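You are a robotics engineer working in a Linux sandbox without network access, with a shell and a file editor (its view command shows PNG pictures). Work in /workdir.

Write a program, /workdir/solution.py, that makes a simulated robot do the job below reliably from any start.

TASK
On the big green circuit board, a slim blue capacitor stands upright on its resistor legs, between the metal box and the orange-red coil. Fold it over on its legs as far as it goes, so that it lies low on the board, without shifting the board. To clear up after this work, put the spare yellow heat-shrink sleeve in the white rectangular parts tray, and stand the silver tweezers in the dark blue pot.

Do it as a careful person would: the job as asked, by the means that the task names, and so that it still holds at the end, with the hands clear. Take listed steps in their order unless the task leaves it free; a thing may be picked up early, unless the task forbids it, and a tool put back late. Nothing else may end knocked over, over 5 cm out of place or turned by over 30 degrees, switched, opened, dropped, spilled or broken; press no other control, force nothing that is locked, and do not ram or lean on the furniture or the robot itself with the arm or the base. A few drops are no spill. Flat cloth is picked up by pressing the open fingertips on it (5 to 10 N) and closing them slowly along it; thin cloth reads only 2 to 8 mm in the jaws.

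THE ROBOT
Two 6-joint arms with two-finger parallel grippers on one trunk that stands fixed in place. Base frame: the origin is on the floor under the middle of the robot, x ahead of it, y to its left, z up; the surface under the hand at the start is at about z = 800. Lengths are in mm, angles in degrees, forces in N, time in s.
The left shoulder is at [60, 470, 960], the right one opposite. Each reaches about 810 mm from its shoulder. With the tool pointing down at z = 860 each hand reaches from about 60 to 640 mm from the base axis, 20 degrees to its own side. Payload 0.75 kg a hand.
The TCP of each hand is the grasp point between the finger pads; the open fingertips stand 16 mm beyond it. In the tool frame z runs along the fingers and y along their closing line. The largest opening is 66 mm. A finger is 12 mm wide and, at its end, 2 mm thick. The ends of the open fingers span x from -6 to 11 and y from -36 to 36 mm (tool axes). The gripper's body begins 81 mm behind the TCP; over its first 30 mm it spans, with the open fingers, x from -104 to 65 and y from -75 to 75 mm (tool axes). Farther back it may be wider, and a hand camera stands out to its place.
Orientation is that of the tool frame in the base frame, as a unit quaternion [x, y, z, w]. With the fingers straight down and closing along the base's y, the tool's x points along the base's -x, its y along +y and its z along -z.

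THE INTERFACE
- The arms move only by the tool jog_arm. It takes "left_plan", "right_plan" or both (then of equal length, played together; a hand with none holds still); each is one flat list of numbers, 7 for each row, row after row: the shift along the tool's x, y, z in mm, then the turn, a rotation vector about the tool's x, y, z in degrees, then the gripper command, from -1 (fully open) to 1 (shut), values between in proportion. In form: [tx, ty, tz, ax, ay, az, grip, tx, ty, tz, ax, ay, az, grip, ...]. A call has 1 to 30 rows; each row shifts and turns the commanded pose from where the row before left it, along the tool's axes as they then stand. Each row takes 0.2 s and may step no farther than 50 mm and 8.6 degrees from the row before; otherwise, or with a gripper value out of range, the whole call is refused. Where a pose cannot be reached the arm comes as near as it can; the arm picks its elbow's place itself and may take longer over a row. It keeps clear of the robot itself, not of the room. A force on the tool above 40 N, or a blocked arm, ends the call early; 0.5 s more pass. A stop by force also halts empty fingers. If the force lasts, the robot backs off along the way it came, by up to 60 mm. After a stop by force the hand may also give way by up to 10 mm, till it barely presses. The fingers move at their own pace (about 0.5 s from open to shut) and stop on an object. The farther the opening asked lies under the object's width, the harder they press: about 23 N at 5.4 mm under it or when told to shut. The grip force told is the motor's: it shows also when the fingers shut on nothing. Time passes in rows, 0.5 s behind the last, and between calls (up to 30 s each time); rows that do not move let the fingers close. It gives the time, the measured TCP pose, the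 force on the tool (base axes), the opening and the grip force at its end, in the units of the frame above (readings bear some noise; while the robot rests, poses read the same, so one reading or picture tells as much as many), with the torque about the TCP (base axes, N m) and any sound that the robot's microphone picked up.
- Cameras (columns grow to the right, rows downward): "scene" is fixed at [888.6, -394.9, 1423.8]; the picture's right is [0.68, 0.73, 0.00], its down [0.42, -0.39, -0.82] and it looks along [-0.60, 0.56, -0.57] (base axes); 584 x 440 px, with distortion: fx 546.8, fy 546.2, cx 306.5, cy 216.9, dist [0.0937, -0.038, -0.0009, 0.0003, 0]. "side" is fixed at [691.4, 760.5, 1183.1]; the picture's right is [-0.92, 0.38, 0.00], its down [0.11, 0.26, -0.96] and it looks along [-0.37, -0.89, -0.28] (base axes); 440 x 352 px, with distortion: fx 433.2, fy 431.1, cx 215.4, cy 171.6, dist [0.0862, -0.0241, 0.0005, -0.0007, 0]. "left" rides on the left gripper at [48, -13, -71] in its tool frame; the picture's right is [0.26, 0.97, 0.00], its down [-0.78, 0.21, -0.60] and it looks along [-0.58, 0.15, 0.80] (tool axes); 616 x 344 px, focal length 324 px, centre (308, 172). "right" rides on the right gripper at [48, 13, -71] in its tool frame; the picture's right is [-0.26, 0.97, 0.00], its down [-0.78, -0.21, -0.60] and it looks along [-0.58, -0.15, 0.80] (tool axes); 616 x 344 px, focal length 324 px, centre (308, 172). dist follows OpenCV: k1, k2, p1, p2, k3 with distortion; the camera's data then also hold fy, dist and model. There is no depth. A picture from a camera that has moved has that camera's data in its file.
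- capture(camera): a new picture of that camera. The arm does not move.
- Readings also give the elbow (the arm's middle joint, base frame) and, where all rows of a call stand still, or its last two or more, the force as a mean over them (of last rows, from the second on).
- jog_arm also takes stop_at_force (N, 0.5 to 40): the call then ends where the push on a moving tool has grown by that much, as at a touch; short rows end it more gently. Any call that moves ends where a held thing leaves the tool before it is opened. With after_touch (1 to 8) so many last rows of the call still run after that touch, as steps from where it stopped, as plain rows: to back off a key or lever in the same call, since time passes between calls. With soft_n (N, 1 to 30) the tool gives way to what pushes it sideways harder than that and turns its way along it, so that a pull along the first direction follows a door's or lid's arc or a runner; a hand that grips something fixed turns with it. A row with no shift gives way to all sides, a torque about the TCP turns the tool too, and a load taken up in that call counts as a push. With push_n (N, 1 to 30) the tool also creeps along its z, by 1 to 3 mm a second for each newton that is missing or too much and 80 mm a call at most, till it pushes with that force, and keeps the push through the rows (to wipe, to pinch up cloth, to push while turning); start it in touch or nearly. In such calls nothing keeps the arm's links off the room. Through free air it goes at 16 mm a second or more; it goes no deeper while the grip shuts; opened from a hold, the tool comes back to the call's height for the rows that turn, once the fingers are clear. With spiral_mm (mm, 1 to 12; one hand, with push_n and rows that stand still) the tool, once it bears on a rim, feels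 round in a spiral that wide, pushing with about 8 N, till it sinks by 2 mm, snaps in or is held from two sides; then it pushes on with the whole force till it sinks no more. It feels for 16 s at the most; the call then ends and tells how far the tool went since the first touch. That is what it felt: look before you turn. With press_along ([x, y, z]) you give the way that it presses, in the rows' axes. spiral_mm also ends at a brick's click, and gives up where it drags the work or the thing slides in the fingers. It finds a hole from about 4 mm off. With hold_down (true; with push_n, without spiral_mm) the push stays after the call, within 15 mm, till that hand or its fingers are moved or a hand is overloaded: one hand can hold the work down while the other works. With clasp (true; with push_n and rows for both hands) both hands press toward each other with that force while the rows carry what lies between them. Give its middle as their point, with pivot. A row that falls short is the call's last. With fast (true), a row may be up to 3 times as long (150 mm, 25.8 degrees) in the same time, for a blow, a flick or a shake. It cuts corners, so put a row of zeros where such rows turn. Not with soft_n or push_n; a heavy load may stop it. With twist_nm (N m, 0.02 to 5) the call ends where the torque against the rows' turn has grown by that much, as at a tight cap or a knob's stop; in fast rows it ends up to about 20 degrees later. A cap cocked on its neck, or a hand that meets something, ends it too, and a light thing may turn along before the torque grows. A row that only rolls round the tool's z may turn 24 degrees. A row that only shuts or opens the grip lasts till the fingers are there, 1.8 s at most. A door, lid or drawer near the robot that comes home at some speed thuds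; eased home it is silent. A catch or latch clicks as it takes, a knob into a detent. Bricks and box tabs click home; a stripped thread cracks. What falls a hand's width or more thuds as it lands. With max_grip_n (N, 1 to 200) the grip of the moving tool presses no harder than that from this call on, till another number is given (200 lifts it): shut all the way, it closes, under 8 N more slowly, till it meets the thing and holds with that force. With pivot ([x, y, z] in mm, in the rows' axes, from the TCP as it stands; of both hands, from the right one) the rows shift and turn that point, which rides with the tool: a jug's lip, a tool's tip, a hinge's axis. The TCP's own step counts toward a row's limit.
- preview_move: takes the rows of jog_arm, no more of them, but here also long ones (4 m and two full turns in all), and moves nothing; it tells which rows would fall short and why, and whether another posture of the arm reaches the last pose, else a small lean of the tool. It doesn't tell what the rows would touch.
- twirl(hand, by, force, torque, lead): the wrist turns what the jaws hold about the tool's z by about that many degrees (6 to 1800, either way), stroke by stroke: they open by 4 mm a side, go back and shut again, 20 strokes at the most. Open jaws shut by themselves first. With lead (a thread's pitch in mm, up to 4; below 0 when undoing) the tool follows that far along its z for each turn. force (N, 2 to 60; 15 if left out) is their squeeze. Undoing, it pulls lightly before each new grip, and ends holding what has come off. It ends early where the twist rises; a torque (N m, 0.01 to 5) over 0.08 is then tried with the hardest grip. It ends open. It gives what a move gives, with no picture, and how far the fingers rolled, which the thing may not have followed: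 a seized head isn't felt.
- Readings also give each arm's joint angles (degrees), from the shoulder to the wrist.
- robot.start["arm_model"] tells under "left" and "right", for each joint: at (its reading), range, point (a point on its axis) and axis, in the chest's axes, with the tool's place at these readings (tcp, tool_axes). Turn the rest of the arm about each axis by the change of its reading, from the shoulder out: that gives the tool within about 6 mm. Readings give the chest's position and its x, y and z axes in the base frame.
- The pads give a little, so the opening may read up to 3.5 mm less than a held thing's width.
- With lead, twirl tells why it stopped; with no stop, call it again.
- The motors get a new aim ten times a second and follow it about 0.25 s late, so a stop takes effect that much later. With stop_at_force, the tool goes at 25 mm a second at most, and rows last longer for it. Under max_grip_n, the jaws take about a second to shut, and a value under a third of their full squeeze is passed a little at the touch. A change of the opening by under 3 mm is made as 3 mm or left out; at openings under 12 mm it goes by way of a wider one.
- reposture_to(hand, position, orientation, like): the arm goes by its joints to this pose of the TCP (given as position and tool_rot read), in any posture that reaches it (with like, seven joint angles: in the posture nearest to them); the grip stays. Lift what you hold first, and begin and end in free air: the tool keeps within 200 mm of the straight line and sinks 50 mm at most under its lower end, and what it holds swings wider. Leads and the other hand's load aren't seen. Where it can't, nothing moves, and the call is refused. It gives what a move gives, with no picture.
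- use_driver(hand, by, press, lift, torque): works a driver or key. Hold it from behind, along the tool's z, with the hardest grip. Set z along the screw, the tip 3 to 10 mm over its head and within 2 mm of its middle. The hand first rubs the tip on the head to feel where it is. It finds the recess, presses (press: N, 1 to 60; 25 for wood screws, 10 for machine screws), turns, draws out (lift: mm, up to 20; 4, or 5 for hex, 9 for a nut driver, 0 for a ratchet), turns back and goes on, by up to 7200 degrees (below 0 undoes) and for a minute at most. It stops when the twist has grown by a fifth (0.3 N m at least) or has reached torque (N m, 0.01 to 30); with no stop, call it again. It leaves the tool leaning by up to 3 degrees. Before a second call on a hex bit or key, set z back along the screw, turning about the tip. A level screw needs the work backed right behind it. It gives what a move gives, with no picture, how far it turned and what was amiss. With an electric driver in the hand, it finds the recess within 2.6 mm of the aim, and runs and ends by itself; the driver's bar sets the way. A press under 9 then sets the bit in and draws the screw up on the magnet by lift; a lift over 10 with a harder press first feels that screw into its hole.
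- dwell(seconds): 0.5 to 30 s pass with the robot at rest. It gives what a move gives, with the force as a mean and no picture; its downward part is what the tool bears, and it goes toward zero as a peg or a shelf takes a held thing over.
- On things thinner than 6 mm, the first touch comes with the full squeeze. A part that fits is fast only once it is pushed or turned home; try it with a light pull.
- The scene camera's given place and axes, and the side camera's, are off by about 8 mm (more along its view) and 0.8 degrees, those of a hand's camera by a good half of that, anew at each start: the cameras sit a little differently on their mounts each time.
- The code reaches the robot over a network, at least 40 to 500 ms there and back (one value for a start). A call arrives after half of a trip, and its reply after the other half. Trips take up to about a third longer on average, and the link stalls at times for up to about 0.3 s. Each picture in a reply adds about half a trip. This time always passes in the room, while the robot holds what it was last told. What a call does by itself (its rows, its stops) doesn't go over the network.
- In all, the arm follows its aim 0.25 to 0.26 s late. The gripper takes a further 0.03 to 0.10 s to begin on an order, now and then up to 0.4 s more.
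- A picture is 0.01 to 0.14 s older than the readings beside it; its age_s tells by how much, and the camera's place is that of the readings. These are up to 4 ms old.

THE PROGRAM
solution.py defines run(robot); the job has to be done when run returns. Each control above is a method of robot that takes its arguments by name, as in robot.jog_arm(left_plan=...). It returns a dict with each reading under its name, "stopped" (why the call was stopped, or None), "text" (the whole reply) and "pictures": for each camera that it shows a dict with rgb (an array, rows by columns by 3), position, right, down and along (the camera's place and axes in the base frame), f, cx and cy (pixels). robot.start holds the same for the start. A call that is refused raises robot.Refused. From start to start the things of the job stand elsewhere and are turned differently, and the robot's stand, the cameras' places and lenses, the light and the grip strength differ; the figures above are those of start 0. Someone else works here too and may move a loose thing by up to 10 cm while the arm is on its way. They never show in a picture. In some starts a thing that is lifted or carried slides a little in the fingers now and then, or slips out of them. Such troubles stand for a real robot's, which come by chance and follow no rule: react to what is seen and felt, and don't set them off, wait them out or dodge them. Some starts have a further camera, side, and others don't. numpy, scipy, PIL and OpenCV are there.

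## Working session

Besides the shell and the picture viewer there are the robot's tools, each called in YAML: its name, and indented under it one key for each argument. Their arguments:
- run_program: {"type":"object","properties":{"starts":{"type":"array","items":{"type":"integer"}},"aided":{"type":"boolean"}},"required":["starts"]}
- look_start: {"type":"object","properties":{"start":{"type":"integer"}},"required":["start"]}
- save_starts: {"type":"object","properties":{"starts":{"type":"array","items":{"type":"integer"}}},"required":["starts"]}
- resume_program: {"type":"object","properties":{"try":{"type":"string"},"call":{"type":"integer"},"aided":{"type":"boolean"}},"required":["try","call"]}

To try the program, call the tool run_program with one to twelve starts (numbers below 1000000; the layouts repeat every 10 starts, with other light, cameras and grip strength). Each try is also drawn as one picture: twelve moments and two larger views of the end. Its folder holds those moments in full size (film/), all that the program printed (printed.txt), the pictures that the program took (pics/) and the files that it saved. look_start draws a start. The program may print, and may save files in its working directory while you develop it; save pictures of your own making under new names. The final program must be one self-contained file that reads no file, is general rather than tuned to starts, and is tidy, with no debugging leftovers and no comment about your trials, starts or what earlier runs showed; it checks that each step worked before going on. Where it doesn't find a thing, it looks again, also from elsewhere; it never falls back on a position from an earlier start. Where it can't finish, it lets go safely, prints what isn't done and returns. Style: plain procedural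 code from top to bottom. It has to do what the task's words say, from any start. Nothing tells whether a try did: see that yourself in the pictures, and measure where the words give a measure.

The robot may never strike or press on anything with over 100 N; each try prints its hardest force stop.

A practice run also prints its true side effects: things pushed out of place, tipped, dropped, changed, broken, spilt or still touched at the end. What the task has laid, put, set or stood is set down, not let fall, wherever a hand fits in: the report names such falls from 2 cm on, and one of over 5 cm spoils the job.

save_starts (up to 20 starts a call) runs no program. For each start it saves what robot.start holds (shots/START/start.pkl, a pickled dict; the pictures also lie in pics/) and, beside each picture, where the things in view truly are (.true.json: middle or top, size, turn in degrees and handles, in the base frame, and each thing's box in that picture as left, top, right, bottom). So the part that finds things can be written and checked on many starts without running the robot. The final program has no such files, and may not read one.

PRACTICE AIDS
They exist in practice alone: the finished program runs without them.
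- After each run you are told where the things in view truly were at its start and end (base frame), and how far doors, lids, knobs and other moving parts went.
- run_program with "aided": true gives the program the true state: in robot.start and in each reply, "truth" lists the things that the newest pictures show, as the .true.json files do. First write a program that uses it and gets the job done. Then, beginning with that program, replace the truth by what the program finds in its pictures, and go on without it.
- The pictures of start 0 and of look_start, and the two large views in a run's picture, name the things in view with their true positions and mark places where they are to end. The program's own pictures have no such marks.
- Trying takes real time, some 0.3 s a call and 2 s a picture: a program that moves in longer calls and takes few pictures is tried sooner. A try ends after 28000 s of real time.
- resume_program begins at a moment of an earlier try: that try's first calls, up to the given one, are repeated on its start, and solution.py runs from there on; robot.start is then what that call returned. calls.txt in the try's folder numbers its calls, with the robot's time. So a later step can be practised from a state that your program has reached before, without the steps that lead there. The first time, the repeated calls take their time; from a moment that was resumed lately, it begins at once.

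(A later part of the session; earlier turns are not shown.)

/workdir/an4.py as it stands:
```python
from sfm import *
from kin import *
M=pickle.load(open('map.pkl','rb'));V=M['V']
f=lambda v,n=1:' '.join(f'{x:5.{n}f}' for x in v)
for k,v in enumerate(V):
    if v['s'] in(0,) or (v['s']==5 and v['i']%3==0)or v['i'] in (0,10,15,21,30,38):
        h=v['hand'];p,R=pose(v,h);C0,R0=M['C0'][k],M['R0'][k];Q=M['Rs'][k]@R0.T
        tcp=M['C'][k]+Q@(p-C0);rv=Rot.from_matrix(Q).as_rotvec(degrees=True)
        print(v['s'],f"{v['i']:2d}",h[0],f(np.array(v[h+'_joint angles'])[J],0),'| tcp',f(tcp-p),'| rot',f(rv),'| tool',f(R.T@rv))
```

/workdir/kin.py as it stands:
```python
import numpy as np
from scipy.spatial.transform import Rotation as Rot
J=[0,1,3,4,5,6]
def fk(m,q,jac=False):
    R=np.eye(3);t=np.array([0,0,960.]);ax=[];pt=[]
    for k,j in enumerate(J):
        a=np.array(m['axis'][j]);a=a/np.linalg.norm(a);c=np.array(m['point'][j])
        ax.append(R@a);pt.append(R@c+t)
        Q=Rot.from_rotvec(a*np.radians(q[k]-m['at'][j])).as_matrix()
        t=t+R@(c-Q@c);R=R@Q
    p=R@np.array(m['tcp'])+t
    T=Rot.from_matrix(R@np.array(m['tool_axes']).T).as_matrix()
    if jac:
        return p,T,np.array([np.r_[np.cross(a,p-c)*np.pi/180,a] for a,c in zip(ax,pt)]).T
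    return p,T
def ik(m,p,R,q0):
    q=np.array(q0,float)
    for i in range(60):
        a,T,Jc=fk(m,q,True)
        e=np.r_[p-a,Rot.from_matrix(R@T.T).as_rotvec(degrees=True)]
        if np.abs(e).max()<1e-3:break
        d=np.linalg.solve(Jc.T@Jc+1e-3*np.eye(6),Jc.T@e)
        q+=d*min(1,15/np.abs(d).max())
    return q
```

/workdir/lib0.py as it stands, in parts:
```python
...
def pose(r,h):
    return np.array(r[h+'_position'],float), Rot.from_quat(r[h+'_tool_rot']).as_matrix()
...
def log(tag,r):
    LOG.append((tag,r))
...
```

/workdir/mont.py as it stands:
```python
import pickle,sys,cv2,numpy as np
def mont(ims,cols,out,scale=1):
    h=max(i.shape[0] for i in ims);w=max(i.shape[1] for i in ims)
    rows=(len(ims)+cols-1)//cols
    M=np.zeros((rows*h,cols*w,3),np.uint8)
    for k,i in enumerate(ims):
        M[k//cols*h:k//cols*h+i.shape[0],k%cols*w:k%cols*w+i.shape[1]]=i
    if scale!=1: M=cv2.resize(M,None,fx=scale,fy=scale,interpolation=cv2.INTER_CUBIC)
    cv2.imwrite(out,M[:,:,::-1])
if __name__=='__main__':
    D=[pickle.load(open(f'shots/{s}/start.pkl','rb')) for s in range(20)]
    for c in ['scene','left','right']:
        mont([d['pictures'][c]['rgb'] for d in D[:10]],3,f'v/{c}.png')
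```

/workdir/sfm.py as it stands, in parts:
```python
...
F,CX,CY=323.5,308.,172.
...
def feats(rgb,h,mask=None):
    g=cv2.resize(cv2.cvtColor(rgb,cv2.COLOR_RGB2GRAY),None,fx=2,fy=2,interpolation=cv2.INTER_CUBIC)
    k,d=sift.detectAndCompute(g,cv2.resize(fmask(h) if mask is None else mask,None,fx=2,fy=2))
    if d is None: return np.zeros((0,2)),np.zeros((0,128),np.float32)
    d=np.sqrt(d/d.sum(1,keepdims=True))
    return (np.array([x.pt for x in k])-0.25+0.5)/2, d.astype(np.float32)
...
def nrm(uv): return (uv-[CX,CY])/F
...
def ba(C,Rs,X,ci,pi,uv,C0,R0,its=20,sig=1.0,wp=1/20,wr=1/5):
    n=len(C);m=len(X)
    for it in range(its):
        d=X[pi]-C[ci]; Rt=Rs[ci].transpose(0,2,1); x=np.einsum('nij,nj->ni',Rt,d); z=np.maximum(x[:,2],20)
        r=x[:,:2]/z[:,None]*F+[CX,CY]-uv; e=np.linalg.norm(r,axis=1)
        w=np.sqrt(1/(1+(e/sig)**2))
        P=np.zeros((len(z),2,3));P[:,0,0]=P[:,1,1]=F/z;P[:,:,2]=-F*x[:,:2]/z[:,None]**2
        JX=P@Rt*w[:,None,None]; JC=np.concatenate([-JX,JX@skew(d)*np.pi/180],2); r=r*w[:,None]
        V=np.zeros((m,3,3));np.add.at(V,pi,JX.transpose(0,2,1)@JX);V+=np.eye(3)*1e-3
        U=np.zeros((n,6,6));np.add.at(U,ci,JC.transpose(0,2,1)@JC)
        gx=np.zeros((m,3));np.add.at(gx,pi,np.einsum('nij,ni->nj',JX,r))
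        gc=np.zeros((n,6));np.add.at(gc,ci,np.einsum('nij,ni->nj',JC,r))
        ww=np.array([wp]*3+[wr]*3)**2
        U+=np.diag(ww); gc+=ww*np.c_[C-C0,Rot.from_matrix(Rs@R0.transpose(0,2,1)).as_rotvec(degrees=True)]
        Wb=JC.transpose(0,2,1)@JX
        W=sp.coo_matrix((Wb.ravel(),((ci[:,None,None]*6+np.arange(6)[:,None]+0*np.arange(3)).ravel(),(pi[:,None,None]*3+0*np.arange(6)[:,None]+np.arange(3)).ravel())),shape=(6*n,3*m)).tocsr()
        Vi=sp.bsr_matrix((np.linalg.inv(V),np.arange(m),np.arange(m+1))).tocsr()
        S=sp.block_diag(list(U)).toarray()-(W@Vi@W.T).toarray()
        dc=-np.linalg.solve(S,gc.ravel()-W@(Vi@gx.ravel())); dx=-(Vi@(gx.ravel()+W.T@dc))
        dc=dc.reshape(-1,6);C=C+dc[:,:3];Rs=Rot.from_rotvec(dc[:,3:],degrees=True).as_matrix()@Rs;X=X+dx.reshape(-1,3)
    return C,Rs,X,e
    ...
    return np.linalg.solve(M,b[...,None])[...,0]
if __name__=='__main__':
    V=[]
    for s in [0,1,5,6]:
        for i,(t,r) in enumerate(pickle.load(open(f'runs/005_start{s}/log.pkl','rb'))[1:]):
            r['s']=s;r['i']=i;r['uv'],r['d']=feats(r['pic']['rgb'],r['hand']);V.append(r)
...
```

```bash
cd /workdir; cat >> sfm.py <<'E'
def locate(M,rgb,h,pic=None,mask=None,guess=None):
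    if 'Dm' not in M:
        rng=np.random.default_rng(0);o=rng.permutation(len(M['pi']));o=o[np.argsort(M['pi'][o],kind='stable')]
        first=np.searchsorted(M['pi'][o],M['pi'][o]);o=o[np.arange(len(o))-first<4]
        M['Dm']=M['D'][o];M['Pm']=M['pi'][o]
    uv,d=feats(rgb,h,mask)
    if len(uv)<10: return None
    S=d@M['Dm'].T;j=S.argmax(1);b=S.max(1);P=M['Pm'][j]
    S[M['Pm'][None,:]==P[:,None]]=-1;ok=np.sqrt(np.maximum(2-2*b,0))<0.88*np.sqrt(2-2*S.max(1))
    if ok.sum()<10: return None
    K=np.array([[F,0,CX],[0,F,CY],[0,0,1]]);dist=None
    if pic is not None: K=np.array([[pic['f'],0,pic['cx']],[0,pic.get('fy',pic['f']),pic['cy']],[0,0,1]]);dist=pic.get('dist')
    X=M['X'][P[ok]]-[600,100,800];u=uv[ok]
    good,rv,tv,inl=cv2.solvePnPRansac(X,u,K,dist,iterationsCount=1000,reprojectionError=1.5,flags=cv2.SOLVEPNP_AP3P)
    if not good or len(inl)<12: return None
    for it in range(3):
        rv,tv=cv2.solvePnPRefineLM(X[inl.ravel()],u[inl.ravel()],K,dist,rv,tv)
        e=np.linalg.norm(cv2.projectPoints(X,rv,tv,K,dist)[0][:,0]-u,axis=1);inl=np.nonzero(e<1.2)[0]
        if len(inl)<10: return None
    R=cv2.Rodrigues(rv)[0].T
    return -R@tv.ravel()+[600,100,800],R,len(inl)
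E
python3 - <<'E'
s=open('/workdir/sfm.py').read()
i=s.index("if __name__");j=s.index("def locate")
open('/workdir/sfm.py','w').write(s[:i]+s[j:]+s[i:j])
E
cat > align.py <<'E'
from sfm import *
from scipy.optimize import least_squares
import itertools,json
M=pickle.load(open('map0.pkl','rb'));V=M['V']
obs=[];CC=[];RR=[]
for s in range(20):
  d=pickle.load(open(f'shots/{s}/start.pkl','rb'))
  dy={2:-50,7:-50,4:50}.get(s%10,0)
  for h in ['left','right','scene']:
    pic=d['pictures'][h]
    L=locate(M,pic['rgb'],h,pic,None if h!='scene' else np.full(pic['rgb'].shape[:2],255,np.uint8))
    if L is None or L[2]<40: continue
    CC.append(L[0]);RR.append(L[1])
    for t in json.load(open(f'shots/{s}/pics/000_{h}.true.json'))['things']:
        if 'box' in t and 'size' in t and any(w in t['name'] for w in ['chip','fuse','resistor','sleeve']):
            b=np.array(t['box'],float)
            if b[0]<1 or b[1]<1 or b[2]>pic['rgb'].shape[1]-2 or b[3]>pic['rgb'].shape[0]-2: continue
            sz=np.array(t['size'])
            if t['tilt']==90: sz=sz[[2,0,1]]
            c=np.array(t['centre'])-[0,dy,0];c[2]=np.mean(t['foot_top_z'])
            obs.append((len(CC)-1,t['name'],c+Rot.from_euler('z',t['yaw'],degrees=True).apply(np.array(list(itertools.product([-.5,.5],repeat=3)))*sz),b,[pic['f'],pic.get('fy',pic['f']),pic['cx'],pic['cy'],*pic.get('dist',[0,0])[:2]]))
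ks=np.array([o[0] for o in obs]);P=np.array([o[2] for o in obs]);B=np.array([o[3] for o in obs]);K=np.array([o[4] for o in obs])[:,None]
CC=np.array(CC);RR=np.array(RR)
c0=np.array([600,100,808.])
def tf(x):
    Q=Rot.from_rotvec(x[:3],degrees=True).as_matrix();s=1+x[6]/100
    return (lambda Y:(Y-c0)@Q.T*s+c0+x[3:6]),Q
def res(x):
    f,Q=tf(x);C=f(CC)[ks];R=(Q@RR)[ks]
    y=np.einsum('nji,nkj->nki',R,P-C[:,None]);u=y[...,:2]/y[...,2:];r2=(u**2).sum(-1,keepdims=True);u=u*(1+K[...,4:5]*r2+K[...,5:6]*r2**2)*K[...,:2]+K[...,2:4]
    return ((u.min(1)+u.max(1))/2-(B[:,:2]+B[:,2:])/2+x[7:9]).ravel()
s=least_squares(res,np.zeros(9),loss='soft_l1');np.set_printoptions(precision=2);print(s.x,len(obs),len(CC))
r=res(s.x).reshape(-1,2)
for n in sorted(set(o[1] for o in obs)):
    q=r[[o[1]==n for o in obs]];print(n,len(q),np.median(q,0),q.std(0))
f,Q=tf(s.x);M['C']=f(M['C']);M['X']=f(M['X']);M['Rs']=Q@M['Rs']
pickle.dump(M,open('map.pkl','wb'))
X=M['X']
for nm,sel in [('board',(X[:,0]>565)&(X[:,0]<720)&(X[:,1]>-50)&(X[:,1]<210)&(X[:,2]<809.5)&(X[:,2]>803)),('table',(X[:,0]<490)&(abs(X[:,2]-800)<4))]:
    Y=X[sel];print(nm,len(Y),np.percentile(Y[:,2],[10,25,50,75,90]))
    o=least_squares(lambda x:(Y-c0)[:,:2]@x[:2]+x[2]-Y[:,2],[0,0,805],loss='cauchy',f_scale=.3).x;print(np.degrees(o[:2]),o[2])
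E
python3 align.py && python3 an4.py
```

```text
[  0.27  -0.94  -0.73  18.66  -2.18 -16.46   7.29  -0.19  -0.23] 313 52
cement resistor 85 [ 0.05 -0.12] [1.   0.67]
fine heat-shrink sleeve 8 [0.18 0.09] [0.69 0.42]
one-amp ceramic fuse 43 [ 0.04 -0.01] [0.31 0.47]
processor chip 15 [-0.12  0.25] [5.51 1.37]
thin heat-shrink sleeve 40 [ 0.1  -0.03] [0.43 0.6 ]
two-amp ceramic fuse 42 [-0.08 -0.18] [1.04 1.  ]
video chip 14 [-0.18 -0.02] [1.52 0.35]
wide heat-shrink sleeve 66 [0.03 0.07] [0.58 1.22]
board 2892 [805.03 805.54 806.49 807.82 808.55]
[0.26 0.18] 805.7999936721939
table 7 [797.61 799.35 800.93 802.78 803.38]
[0.4  0.49] 803.2568264118164
0  0 l    35     6    93     0    80    35 | tcp   8.6   2.0  -4.2 | rot   3.6   0.4  -4.3 | tool  -3.6   0.4   4.4
0  1 l    37    18    77     0    85    27 | tcp   7.1   1.7  -5.1 | rot   3.6   0.2  -4.1 | tool  -3.5   0.8   4.1
0  2 l    38    33    53     0    94    38 | tcp   7.3   1.8  -5.1 | rot   3.4   0.3  -3.9 | tool  -3.4   0.3   3.9
0  3 l    38    51    19     0   110    38 | tcp  -0.8   6.0 -22.4 | rot   5.2   3.0  -2.9 | tool  -5.2   3.1   2.9
0  4 l    38    52    18     0   110    38 | tcp   1.6   3.5  -9.9 | rot   3.5   1.0  -2.8 | tool  -3.5   0.9   2.8
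0  5 l    34    49    34     0   100    34 | tcp  11.6  -4.1   9.7 | rot   1.8  -1.8  -3.4 | tool  -1.9  -1.9   3.3
0  6 l    34    46    44    -5    84    34 | tcp   6.9  -0.3  -4.1 | rot   3.9   0.5  -3.6 | tool  -3.3   0.5   4.1
0  7 l    34    43    54    -8    73    35 | tcp   7.5  -1.0  -4.0 | rot   4.2   0.7  -4.0 | tool  -3.2   0.6   4.8
0  8 l    34    42    56   -11    67    36 | tcp   7.3  -2.4  -2.3 | rot   4.4   0.7  -3.9 | tool  -2.9   0.7   5.1
0  9 l    34    43    58   -16    60    40 | tcp   8.9  -2.2  -1.6 | rot   4.7   0.4  -3.5 | tool  -2.9   0.3   5.1
0 10 l    34    45    55   -16    60    40 | tcp   8.1  -2.0  -1.5 | rot   4.7   0.3  -3.4 | tool  -2.9   0.3   5.0
0 11 l    34    47    51   -15    61    39 | tcp   7.8  -2.3  -1.3 | rot   4.8   0.4  -3.4 | tool  -2.9   0.4   5.1
0 12 l    32    42    54    -6    62    14 | tcp   7.5  -5.2  -5.1 | rot   4.8  -0.1  -3.4 | tool  -2.8   1.6   4.9
0 13 l    33    43    50    -6    62   -15 | tcp   4.2  -7.5  -4.6 | rot   4.7  -0.2  -3.1 | tool  -1.7   2.6   4.7
0 14 l    33    44    49    -6    62   -45 | tcp   0.8  -8.4  -5.1 | rot   4.6  -0.5  -3.1 | tool  -0.4   3.0   4.7
0 15 l    33    46    48    -6    62   -76 | tcp  -2.6  -7.1  -7.1 | rot   4.5  -0.5  -3.3 | tool   1.1   2.7   4.8
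0 16 l    31    46    54    -6    58   -58 | tcp  -1.0  -8.5  -7.3 | rot   4.8  -0.4  -4.0 | tool   0.3   2.9   5.5
0 17 l    30    45    52    -5    60    -9 | tcp   4.8  -7.3  -4.7 | rot   4.9  -0.0  -3.7 | tool  -2.0   2.5   5.3
0 18 l    29    45    54    -4    58    30 | tcp   7.4  -3.8  -4.1 | rot   4.7   0.3  -4.0 | tool  -2.9   1.0   5.4
0 19 l    29    45    54    -4    58    70 | tcp   7.1   1.6  -4.9 | rot   4.5   0.4  -4.3 | tool  -2.7  -0.8   5.6
0 20 l    29    45    50    -4    59   100 | tcp   5.1   4.6  -5.6 | rot   4.3   0.3  -4.2 | tool  -1.8  -1.9   5.5
0 21 l    30    48    46    -4    61   131 | tcp   1.7   5.8  -6.8 | rot   4.1   0.0  -3.9 | tool  -0.3  -2.3   5.1
0 22 l    34    42    49    -8    61   136 | tcp   3.0   6.6  -8.3 | rot   4.2  -0.0  -3.5 | tool  -0.3  -2.3   4.9
0 23 l    36    38    55    -9    60    98 | tcp   7.0   4.4  -5.1 | rot   4.3   0.0  -3.2 | tool  -1.8  -1.8   4.7
0 24 l    38    38    51    -8    67    60 | tcp   9.1   0.9  -3.0 | rot   4.3  -0.1  -2.9 | tool  -2.8  -0.6   4.4
0 25 l    39    42    49    -6    66    16 | tcp   7.0  -4.3  -3.2 | rot   4.6  -0.4  -3.0 | tool  -2.7   1.5   4.5
0 26 l    42    42    52    -7    58    14 | tcp   6.3  -5.7  -1.8 | rot   4.7  -0.8  -3.1 | tool  -2.5   1.7   4.8
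0 27 l    41    43    41    -3    80    -8 | tcp   5.2  -5.7  -5.5 | rot   4.0  -0.9  -3.3 | tool  -2.4   2.1   4.2
0 28 l    41    48    30    -0   101    11 | tcp   5.5  -2.1  -5.3 | rot   3.4  -0.3  -3.4 | tool  -3.1   1.5   3.4
0 29 l    41    29    70     0    83    21 | tcp   8.4  -2.9  -4.6 | rot   3.4  -0.1  -4.6 | tool  -3.3   1.1   4.5
0 30 l    37    12    96     0    74     8 | tcp   7.6  -3.4  -5.8 | rot   3.6   0.2  -4.5 | tool  -3.1   1.9   4.5
0 31 l    42    -2   116    -4    52    14 | tcp   9.3  -2.8  -4.2 | rot   4.3  -0.1  -4.8 | tool  -2.5   2.0   5.6
0 32 l    58     7    98   -12    66    52 | tcp  12.1   1.4  -2.4 | rot   3.9  -1.0  -4.1 | tool  -2.8  -0.3   5.0
0 33 l    64    18    78   -15    80    66 | tcp  13.0   2.9  -0.3 | rot   3.7  -0.9  -3.5 | tool  -2.7  -1.1   4.3
0 34 l    64    18    77   -15    80    66 | tcp  12.9   2.2  -0.5 | rot   3.7  -1.0  -3.5 | tool  -2.7  -1.1   4.3
0 35 l    58   -20   113   -13    80    59 | tcp  15.5   1.0  -1.4 | rot   3.9  -0.8  -3.5 | tool  -2.9  -0.8   4.4
0 36 r    56    28    56     0    95    56 | tcp  -5.6  -4.4  -3.0 | rot  -2.9  -2.8  -2.1 | tool   2.9  -2.8   2.1
0 37 r    52    45    30     0   104    52 | tcp  -8.8  -5.6  -3.8 | rot  -3.2  -2.3  -2.6 | tool   3.2  -2.3   2.6
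0 38 r    49    53    18    -2   104    29 | tcp  -8.8  -8.8  -1.2 | rot  -2.5  -2.3  -3.0 | tool   3.4  -1.3   2.7
0 39 r    45    49    31    -2    92    15 | tcp  -4.7  -5.2   3.0 | rot  -2.0  -2.7  -2.5 | tool   3.4  -1.4   2.0
0 40 r    43    50    30    -3    85    13 | tcp  -6.2  -7.6  -3.6 | rot  -2.7  -1.5  -2.4 | tool   3.6  -0.0   1.5
0 41 r    42    49    40    -1    68     3 | tcp  -4.6  -8.1  -6.4 | rot  -2.6  -1.3  -1.7 | tool   3.3   0.6   0.5
0 42 r    40    46    36     0   100    10 | tcp  -4.1  -6.5  -1.9 | rot  -3.2  -2.3  -2.1 | tool   3.8  -0.4   2.3
0 43 r    43    15    84    -2    73    13 | tcp  -3.3  -8.1  -2.5 | rot  -3.1  -1.7  -1.1 | tool   3.7   0.1   0.6
0 44 r    59    21    74   -11    76    51 | tcp  -4.8  -5.2  -3.2 | rot  -2.1  -2.8  -1.5 | tool   2.8  -2.4   0.7
1  0 l    34     6    93    -0    81    34 | tcp  -3.4   0.5   2.1 | rot   1.3  -3.1  -2.7 | tool  -1.2  -3.1   2.8
1 10 l    34    45    55   -16    60    39 | tcp  -6.0  -2.9   4.7 | rot   1.9  -3.0  -3.1 | tool  -0.4  -3.0   3.6
1 15 l    33    47    46    -6    62   -76 | tcp   1.7  -4.8   7.5 | rot   1.6  -2.9  -2.7 | tool  -2.2   1.2   3.5
1 21 l    30    49    44    -4    62   130 | tcp  -6.9  -9.7   4.5 | rot   2.2  -3.0  -2.4 | tool   2.6  -0.5   3.5
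1 30 l    37    12    95     0    74     7 | tcp  -1.0   1.4   2.0 | rot   0.9  -3.1  -3.0 | tool  -2.4  -2.3   3.0
1 38 r    48    54    15    -3   107    28 | tcp   2.9   8.0  -1.3 | rot  -0.6  -3.1   0.3 | tool   1.5  -2.7  -0.4
5  0 l    35     6    93     0    81    34 | tcp   1.2  -6.5   1.8 | rot  -3.2  -0.5  -0.1 | tool   3.2  -0.5   0.0
5  3 l    38    54    15     0   112    38 | tcp   8.3 -10.3  24.5 | rot  -5.8  -3.5  -0.8 | tool   5.8  -3.5   0.8
5  6 l    34    46    43    -5    85    34 | tcp   1.9  -4.8   2.9 | rot  -3.2  -0.3  -0.4 | tool   3.2  -0.3  -0.0
5  9 l    34    43    58   -15    60    39 | tcp   1.5  -4.3   4.1 | rot  -2.9  -0.4  -0.5 | tool   2.9  -0.4  -0.8
5 10 l    34    44    55   -15    60    39 | tcp   1.2  -3.9   4.2 | rot  -2.9  -0.4  -0.5 | tool   2.9  -0.4  -0.7
5 12 l    31    42    54    -5    61    13 | tcp   1.7  -4.2   5.9 | rot  -2.8  -0.6  -0.3 | tool   2.3  -1.5  -0.7
5 15 l    32    47    47    -6    62   -76 | tcp  -3.1  -4.0   3.8 | rot  -2.3  -0.6  -0.1 | tool  -1.3  -1.8  -0.8
5 18 l    28    46    53    -4    59    29 | tcp   2.7  -2.9   5.9 | rot  -2.8  -0.9  -0.2 | tool   2.7  -0.9  -0.7
5 21 l    30    49    46    -4    61   131 | tcp   0.2   1.8   4.7 | rot  -2.7  -1.5  -0.2 | tool   1.1   2.8  -0.7
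5 24 l    38    39    50    -8    68    60 | tcp   2.0  -3.0   5.6 | rot  -3.0  -0.5  -0.5 | tool   3.0   0.6  -0.6
5 27 l    41    44    40    -3    81    -9 | tcp  -1.0  -6.3   4.8 | rot  -2.9  -0.0  -0.5 | tool   1.9  -2.3  -0.2
5 30 l    37    12    96     0    74     7 | tcp   0.4  -8.2   1.5 | rot  -3.1  -0.3   0.3 | tool   2.5  -1.7  -0.2
5 33 l    63    15    82   -14    77    64 | tcp  -1.8  -7.3   3.1 | rot  -3.2   1.1  -0.6 | tool   3.3   1.0  -0.3
5 36 r    56    30    55     0    96    56 | tcp  -7.4  -0.8   4.0 | rot   1.1   2.5  -0.7 | tool  -1.1   2.5   0.6
5 38 r    49    51    21    -2   104    29 | tcp  -8.1  -3.5   2.9 | rot   1.3   2.5  -0.1 | tool  -2.1   1.9   0.3
5 39 r    45    48    33    -2    91    15 | tcp  -8.4  -4.7   2.2 | rot   1.6   2.7  -0.4 | tool  -2.7   1.5   0.8
5 42 r    40    46    34     0   101    10 | tcp  -7.6  -3.5   3.9 | rot   1.9   2.4  -0.4 | tool  -2.9   1.2   0.3
6  0 l    34     6    93     0    81    34 | tcp   1.6   2.4  -2.5 | rot   0.3  -0.3   1.8 | tool  -0.3  -0.3  -1.7
6 10 l    34    45    55   -16    61    40 | tcp   2.5   3.2  -0.9 | rot  -0.5  -0.3   1.6 | tool  -0.2  -0.3  -1.7
6 15 l    33    46    48    -6    62   -76 | tcp   1.4  -3.5  -0.9 | rot  -0.6   0.0   1.6 | tool  -0.2   0.1  -1.7
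6 21 l    30    49    45    -4    62   131 | tcp  -2.8   2.3  -3.5 | rot  -0.6   0.2   1.6 | tool   0.0  -0.1  -1.7
6 30 l    37    12    95    -0    74     7 | tcp   2.7   1.0  -2.7 | rot   0.3  -0.4   1.8 | tool  -0.4  -0.2  -1.8
6 38 r    48    51    21    -3   104    29 | tcp  14.6   3.7  -9.3 | rot  -3.1  -2.9   1.2 | tool   3.7  -1.8  -1.5
```

```bash
cd /workdir; cat > an5.py <<'E'
from sfm import *
from kin import *
from scipy.optimize import least_squares
import sys
M=pickle.load(open('map.pkl','rb'));V=M['V']
f=lambda v,n=1:' '.join(f'{x:5.{n}f}' for x in v)
for s in [0,1,5,6]:
  m=pickle.load(open(f'shots/{s}/start.pkl','rb'))['arm_model']['left']
  ks=[k for k,v in enumerate(V) if v['s']==s and v['hand']=='left' and not v['stopped'] and v['i'] not in(3,4,5,34,35)]
  dat=[]
  for k in ks:
    v=V[k];p,R=pose(v,'left');C0,R0=M['C0'][k],M['R0'][k];Q=M['Rs'][k]@R0.T
    q=np.array(v['left_joint angles'])[J];_,_,Jc=fk(m,q,True)
    dat.append((q,p,R,C0,Jc,M['C'][k]-C0,Rot.from_matrix(Q).as_rotvec(degrees=True),(q-ik(m,*v['cmd'],q))))
  for name in ['joints+mount','+toolrot','+base','+toolrot+base']:
    A=[];b=[]
    for q,p,R,C0,Jc,dc,rv,e in dat:
        Jr=Jc[3:];Jp=Jc[:3]+np.cross(Jr.T,C0-p).T*np.pi/180
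        cols=[np.r_[Jp,Jr*3],np.r_[R,np.zeros((3,3))]]
        if 'toolrot' in name: cols.append(np.r_[np.cross(R.T,C0-p).T*np.pi/180,R*3])
        if 'base' in name: cols+= [np.r_[np.eye(3),np.zeros((3,3))],np.r_[np.cross(np.eye(3),C0-[600,100,800]).T*np.pi/180,3*np.eye(3)]]
        A.append(np.concatenate(cols,1));b.append(np.r_[dc,rv*3])
    A=np.concatenate(A);b=np.concatenate(b)
    x=np.linalg.solve(A.T@A+0.02*np.eye(A.shape[1]),A.T@b);r=(A@x-b).reshape(-1,6)
    print(s,name,'res',f(r.std(0)/[1,1,1,3,3,3],2),'x',f(x))
E
python3 an5.py
```

```text
0 joints+mount res  1.10  1.26  0.82  0.22  0.25  0.24 x   0.9   0.8  -2.2  -2.6   3.4  -3.1  -8.6  -2.0   9.2
0 +toolrot res  0.99  1.22  0.72  0.14  0.13  0.21 x   0.9   0.7  -1.9  -2.6   2.9  -1.1  -7.9  -1.6   8.8  -0.3   0.5   2.0
0 +base res  0.55  0.66  0.69  0.22  0.24  0.23 x   0.9  -0.5  -0.5  -2.8   2.6  -2.9  -7.8  -2.2   5.0   3.3  -2.1  -8.0   0.2   0.5  -0.1
0 +toolrot+base res  0.55  0.67  0.65  0.10  0.11  0.20 x   0.9  -0.4  -0.5  -2.8   2.3  -1.2  -7.4  -1.8   5.1  -0.3   0.3   1.8   2.9  -1.9  -7.7   0.1   0.5  -0.0
1 joints+mount res  0.71  1.47  0.55  0.18  0.10  0.14 x   1.3  -0.6   1.7  -2.9  -2.8  -0.9   3.8   3.9  -5.6
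1 +toolrot res  0.65  1.40  0.54  0.11  0.10  0.09 x   1.3  -0.6   1.5  -2.7  -2.5  -0.2   3.2   4.0  -5.5  -0.1  -0.4   0.8
1 +base res  0.15  0.18  0.25  0.13  0.12  0.07 x   1.1   0.0   0.5  -2.3  -2.2  -1.6   3.2   4.5  -2.6  -2.6   1.7   2.6   0.3  -0.4   0.4
1 +toolrot+base res  0.14  0.16  0.22  0.04  0.03  0.02 x   1.0  -0.1   0.6  -2.1  -2.1  -0.8   2.8   4.5  -2.9  -0.0  -0.3   0.9  -2.5   1.6   1.8   0.4  -0.3   0.3
5 joints+mount res  1.21  1.25  0.80  0.23  0.22  0.13 x  -0.5  -0.9   2.0   2.3  -3.2  -0.7  -2.6  -1.3  -5.2
5 +toolrot res  1.15  1.28  0.78  0.14  0.10  0.12 x  -0.5  -0.9   1.9   2.0  -3.0  -0.3  -2.5  -1.9  -4.9   0.4   0.1   0.3
5 +base res  0.30  0.21  0.34  0.20  0.22  0.11 x  -0.3  -0.4  -0.2   2.1  -1.8  -1.0  -3.4  -1.3  -0.1  -5.6   3.9  -3.6  -0.1   0.4   0.3
5 +toolrot+base res  0.27  0.22  0.29  0.05  0.06  0.04 x  -0.3  -0.2  -0.3   1.7  -1.8  -0.7  -3.1  -1.7   0.1   0.4   0.3   0.1  -5.3   3.7  -1.4  -0.2   0.2   0.3
6 joints+mount res  0.35  0.59  0.36  0.10  0.08  0.08 x   0.1  -0.2   0.5  -0.4  -0.3   2.0  -2.5   2.3   1.8
6 +toolrot res  0.33  0.56  0.37  0.08  0.04  0.05 x   0.1  -0.2   0.5  -0.2  -0.3   0.6  -2.7   2.5   1.7  -0.2  -0.1  -1.3
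6 +base res  0.17  0.18  0.15  0.07  0.08  0.04 x  -0.0   0.4  -0.0  -0.0  -0.0   1.8  -2.8   2.5   2.4  -0.1   0.1   4.5   0.0  -0.5  -0.0
6 +toolrot+base res  0.16  0.18  0.16  0.04  0.04  0.03 x  -0.0   0.4  -0.0   0.1  -0.1   0.7  -2.9   2.7   2.4  -0.1  -0.1  -1.0  -0.2   0.2   3.9   0.0  -0.5  -0.0
```

```bash
cd /workdir; cat > geo.py <<'E'
from sfm import *
M=pickle.load(open('map.pkl','rb'))
L=dict(pickle.load(open('runs/003_start0/log.pkl','rb')))
cen={'dc':((320,190),(0,0)),'gc':((310,80),(800,0)),'hc':((330,120),(0,650)),'cc':((310,150),(800,650))}
P={t:locate(M,L[t]['pictures']['left']['rgb'],'left') for t in cen}
print({t:(P[t][0],P[t][2]) for t in P})
pts={'captop':{'dc':(377,400),'gc':(1263,265),'hc':(427,998),'cc':(1212,1020)},
'capbot':{'dc':(352,228),'gc':(1172,190),'hc':(487,918),'cc':(1187,903)},
'leadtip':{'gc':(1432,430),'hc':(308,1140),'cc':(1240,1230)},
'coiltop':{'dc':(232,380),'gc':(1242,386),'hc':(434,815),'cc':(1093,1024)},
'boxcorner':{'dc':(597,398),'hc':(302,1133),'cc':(1385,1042),'gc':(1418,28)},
'xtal':{'gc':(1102,497),'cc':(910,927)}}
np.set_printoptions(precision=2)
for n,d in pts.items():
    ts=list(d);uv=np.array([(np.array(d[t])-cen[t][1]+0.5)/5-np.array([80,65])+cen[t][0]+0.5 for t in ts])
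    C=np.array([P[t][0] for t in ts]);R=np.array([P[t][1] for t in ts])
    dd=np.einsum('nij,nj->ni',R,np.c_[nrm(uv),np.ones(len(uv))]);dd/=np.linalg.norm(dd,axis=1)[:,None]
    A=np.eye(3)-dd[:,:,None]*dd[:,None,:];X=np.linalg.solve(A.sum(0),np.einsum('nij,nj->i',A,C))
    print(n,X,np.linalg.norm(np.einsum('nij,nj->ni',A,X-C),axis=1))
# ortho view
k=[k for k,v in enumerate(M['V']) if v['s']==0 and v['i']==21][0]
def ortho(rgb,C,R,z,x0=600,x1=740,y0=100,y1=230,s=6):
    X,Y=np.meshgrid(np.arange(x0,x1,1/s),np.arange(y1,y0,-1/s));y=(np.stack([X,Y,0*X+z],-1)-C)@R
    im=cv2.remap(rgb,(y[...,0]/y[...,2]*F+CX-.5).astype('f4'),(y[...,1]/y[...,2]*F+CY-.5).astype('f4'),cv2.INTER_CUBIC)
    for x in range(x0,x1,20): cv2.putText(im,str(x),((x-x0)*s,12),0,.45,(255,255,0));cv2.line(im,((x-x0)*s,0),((x-x0)*s,25),(255,255,0))
    for y in range(y0+10,y1,20): cv2.putText(im,str(y),(0,(y1-y)*s),0,.45,(255,255,0));cv2.line(im,(0,(y1-y)*s),(40,(y1-y)*s),(255,255,0))
    return im
from mont import mont
mont([ortho(L['hc']['pictures']['left']['rgb'],*P['hc'][:2],z) for z in (806,830)],2,'v/a.png')
E
python3 geo.py
```

```text
{'dc': (array([564. , 177.9, 886. ]), 100), 'gc': (array([613.2, 205.4, 922.4]), 159), 'hc': (array([640.5, 122.5, 940.8]), 54), 'cc': (array([560.5, 175.5, 931.8]), 209)}
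captop [662.9  162.72 835.55] [0.11 0.02 0.06 0.14]
capbot [662.86 160.75 820.81] [0.35 0.19 0.18 0.24]
leadtip [662.78 164.67 858.29] [0.1  0.05 0.05]
coiltop [666.36 151.41 831.24] [0.06 0.17 0.12 0.07]
boxcorner [670.54 177.41 833.04] [0.33 0.3  0.41 0.3 ]
xtal [663.12 133.89 818.97] [0.05 0.05]
```

View /workdir/v/a.png

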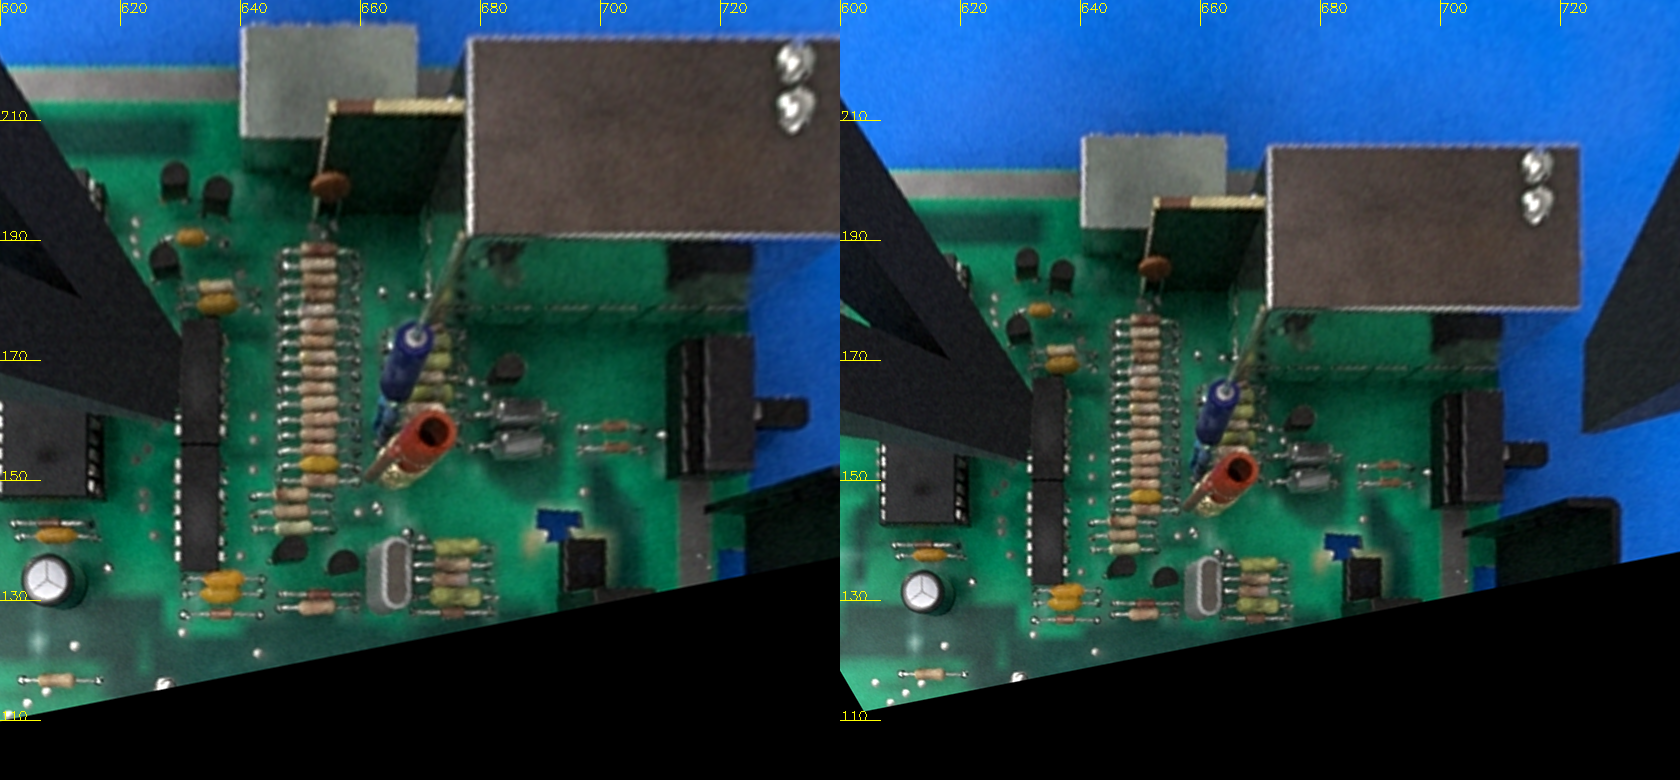

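```bash
cd /workdir; cat > an6.py <<'E'
from lib0 import *
from kin import *
import matplotlib
matplotlib.use('Agg')
import matplotlib.pyplot as plt
fig,ax=plt.subplots(2,3,figsize=(15,8));ax=ax.ravel()
for s,c in [(0,'r'),(5,'b')]:
  L=pickle.load(open(f'runs/005_start{s}/log.pkl','rb'))
  prev={h:np.array(L[0][1][h+'_joint angles'])[J] for h in('left','right')}
  for i,(t,r) in enumerate(L[1:]):
    h=r['hand'];m=L[0][1]['arm_model'][h]
    p,R=r['cmd'];q=np.array(r[h+'_joint angles'])[J]
    qc=ik(m,np.array(p),R,q);d=qc-prev[h];prev[h]=qc
    if q[2]<25: continue
    reach=np.linalg.norm(p[:2]-np.array(m['point'][1][:2]))
    for j in range(6):
        ax[j].plot(reach,(q-qc)[j],c+('^' if d[j]>0 else 'v'),ms=3+min(6,abs(d[j])),mfc='none' if d[j]<0 else c);ax[j].set_title(str(j));ax[j].grid(True)
plt.tight_layout();plt.savefig('v/a.png',dpi=80)
E
python3 an6.py; python3 -c "
import pickle,cv2,numpy as np
from mont import mont
ims=[]
for s in [0,6]:
  L=pickle.load(open(f'runs/005_start{s}/log.pkl','rb'))
  A=np.max([cv2.cvtColor(r['pic']['rgb'],cv2.COLOR_RGB2HSV)[...,2] for t,r in L[1:9]],0)
  A=np.dstack([A]*3)
  ims.append(A)
  ims.append(np.concatenate([cv2.resize(A[40:126,150:227],None,fx=4,fy=4,interpolation=cv2.INTER_NEAREST),cv2.resize(A[105:191,390:467],None,fx=4,fy=4,interpolation=cv2.INTER_NEAREST)],1))
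mont(ims,2,'v/b.png')
"
```

```text
Traceback (most recent call last):
  File "/workdir/an6.py", line 3, in <module>
    import matplotlib
ModuleNotFoundError: No module named 'matplotlib'
```

View /workdir/v/a.png

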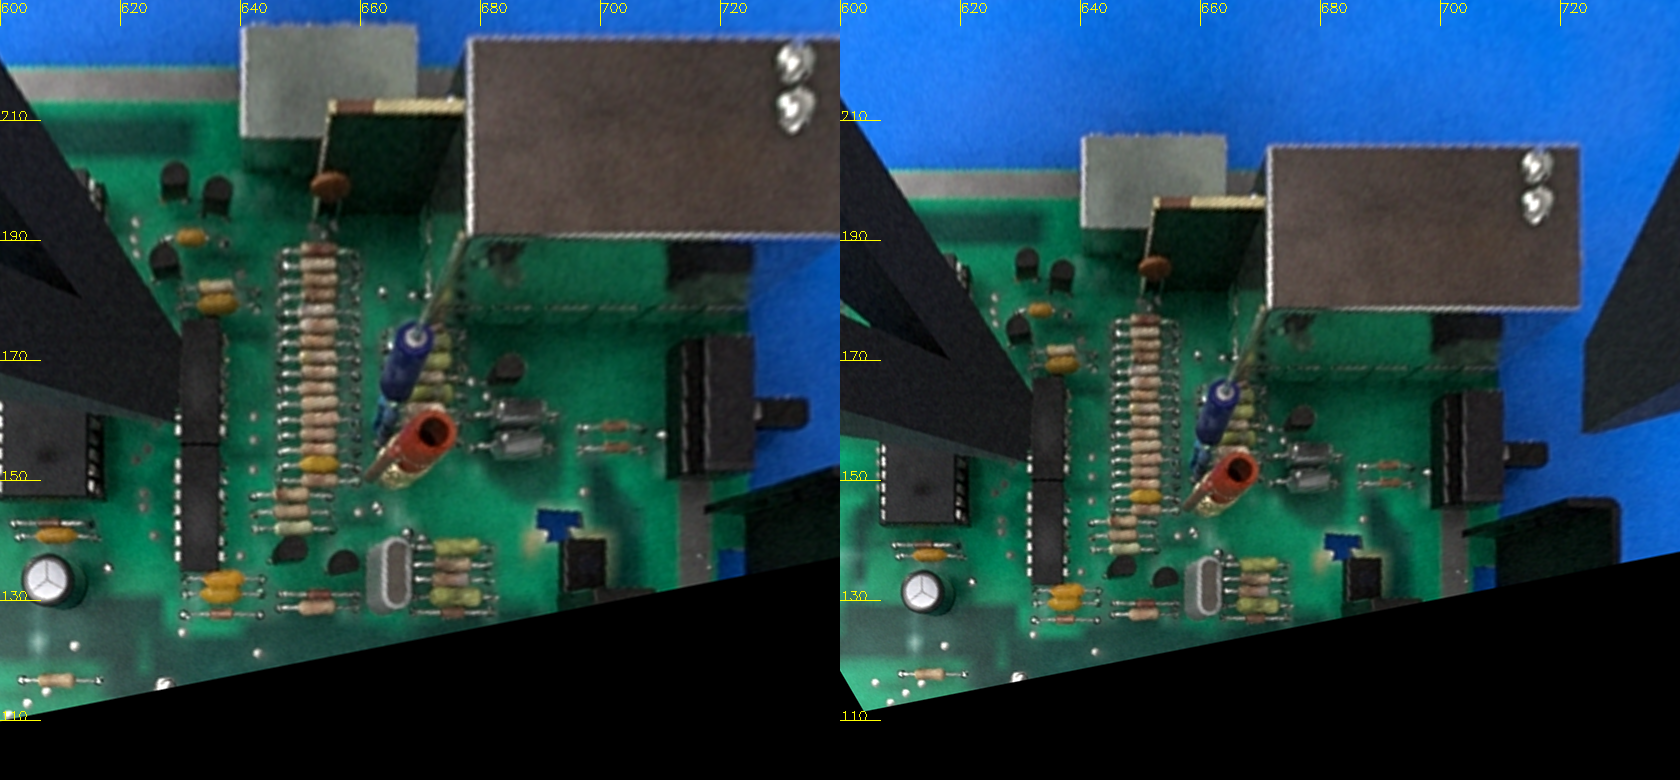

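View /workdir/v/b.png

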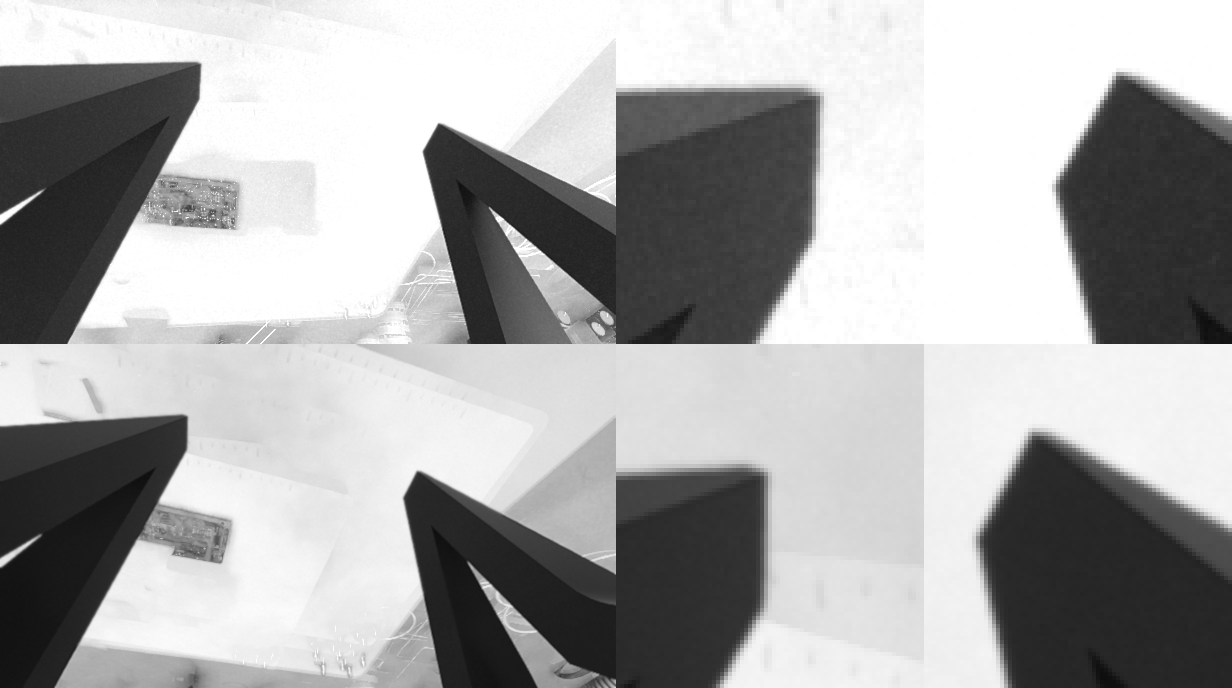

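```bash
cd /workdir; cat > an6.py <<'E'
from lib0 import *
from kin import *
np.set_printoptions(precision=2)
for s in [0,5]:
  L=pickle.load(open(f'runs/005_start{s}/log.pkl','rb'))
  prev={h:np.array(L[0][1][h+'_joint angles'])[J] for h in('left','right')};D=[]
  for i,(t,r) in enumerate(L[1:]):
    h=r['hand'];m=L[0][1]['arm_model'][h]
    p,R=r['cmd'];q=np.array(r[h+'_joint angles'])[J]
    qc=ik(m,np.array(p),R,q);d=qc-prev[h];prev[h]=qc
    if q[2]<25 or (h=='left' and i>3 and np.linalg.norm(pose(r,h)[0]-p)>35): continue
    D.append((np.linalg.norm(p[:2]-np.array(m['point'][1][:2])),d,q-qc,h))
  for j in range(6):
    for sg in(1,-1):
      print(s,j,sg,' '.join(f"{d[3][0]}{d[0]:.0f}:{d[2][j]:.1f}" for d in sorted(D,key=lambda d:d[0]) if d[1][j]*sg>(3 if j==1 else 1.5)))
E
python3 an6.py
python3 - <<'E'
import numpy as np
np.set_printoptions(precision=1,suppress=True)
R=np.array([[-0.2564,0.9665,0.0102],[0.7805,0.2008,0.5921],[0.5702,0.1597,-0.8058]]).T
T=np.array([[-1.0,-0.0007,0.0079],[-0.0006,1.0,0.0073],[-0.008,0.0073,-0.9999]]).T
Rc=T.T@R; c=T.T@(np.array([286.9,240.2,1186.5])-[333.6,253.4,1115.7]);print(np.round(Rc.T,3).tolist(),c)
for s,mo,pts in [(0,(-7.4,-1.8,5.1),[(201.3,63),(438.5,123),(200,99),(423,151.5)]),(6,(-2.9,2.7,2.4),[(188,69.7),(417.5,126.5),(187,105),(403,154)])]:
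    d=(np.c_[(np.array(pts)-[308,172])/323.5,np.ones(4)])@Rc.T
    for a,b in[(0,1),(2,3)]:
        t,res=np.linalg.lstsq(np.c_[-d[a],d[b]],[0,66.1,0],rcond=None)[:2]
        print(s,c+mo+d[a]*t[0],c+mo+d[b]*t[1],res)
E
```

```text
0 0 1 l450:-0.1 r460:-0.5 r502:-0.2 l512:-0.2
0 0 -1 l388:0.3 r496:-0.1 r547:0.1 r548:-0.1 r587:0.1 r616:-0.1
0 1 1 l388:-0.6 l450:-0.5 r502:-1.3 l512:0.1 r548:-1.1 r616:-0.5
0 1 -1 r460:1.6 r587:2.9 r644:2.3
0 2 1 l388:-0.5 r460:-0.2 r496:-0.1 r587:-2.4 r644:-0.6
0 2 -1 l450:0.6 r502:1.2 l512:-0.5 r547:1.0 r548:1.1 r616:0.1
0 3 1 r644:-0.0
0 3 -1 r460:0.8 r502:0.4
0 4 1 l450:-0.1 r502:-0.5 l512:0.5 r547:-0.8 r548:-0.4
0 4 -1 l388:0.4 r460:0.1 r496:-0.1 r587:1.2 r616:0.6 r644:0.6
0 5 1 r460:-0.4 r502:-0.3 l512:-0.3 r547:-0.3
0 5 -1 l388:0.3 l450:0.4 r496:0.2 r548:0.1 r587:0.4 r616:0.1 r644:0.5
5 0 1 l450:-0.2 r460:-0.5 r502:-0.3 l512:-0.4
5 0 -1 l388:0.1 r496:0.3 r547:0.2 r548:-0.1 r587:0.0 r616:0.0
5 1 1 l388:-0.7 l450:-0.4 r502:-1.0 l512:-0.5 r548:-0.9 r616:-0.5
5 1 -1 r460:1.5 r587:2.0 r644:2.5
5 2 1 l388:-0.5 r460:-0.6 r496:-0.9 r587:-0.5 r644:-1.3
5 2 -1 l450:0.2 r502:0.8 l512:0.3 r547:-0.4 r548:1.0 r616:0.4
5 3 1 r644:0.2
5 3 -1 r460:0.9 r502:0.6
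5 4 1 l450:0.2 r502:-0.3 l512:0.0 r547:-0.2 r548:-0.2
5 4 -1 l388:0.7 r460:0.6 r496:0.8 r587:0.7 r616:0.6 r644:1.1
5 5 1 r460:-0.4 r502:-0.5 l512:-0.5 r547:-0.2
5 5 -1 l388:-0.0 l450:0.4 r496:0.6 r548:0.2 r587:0.3 r616:0.1 r644:0.2
[[0.256, 0.967, -0.001], [-0.776, 0.205, -0.597], [-0.577, 0.153, 0.802]] [ 47.3 -12.7 -70.5]
0 [  7.3 -33.6  16.4] [ 7.2 32.5 16.4] [0.]
0 [ -2.7 -33.3  16.6] [-2.7 32.8 16.6] [0.]
6 [  8.  -33.   16.4] [ 8.  33.1 16.4] [0.]
6 [ -2.4 -32.8  16.5] [-2.1 33.3 16.6] [0.1]
```

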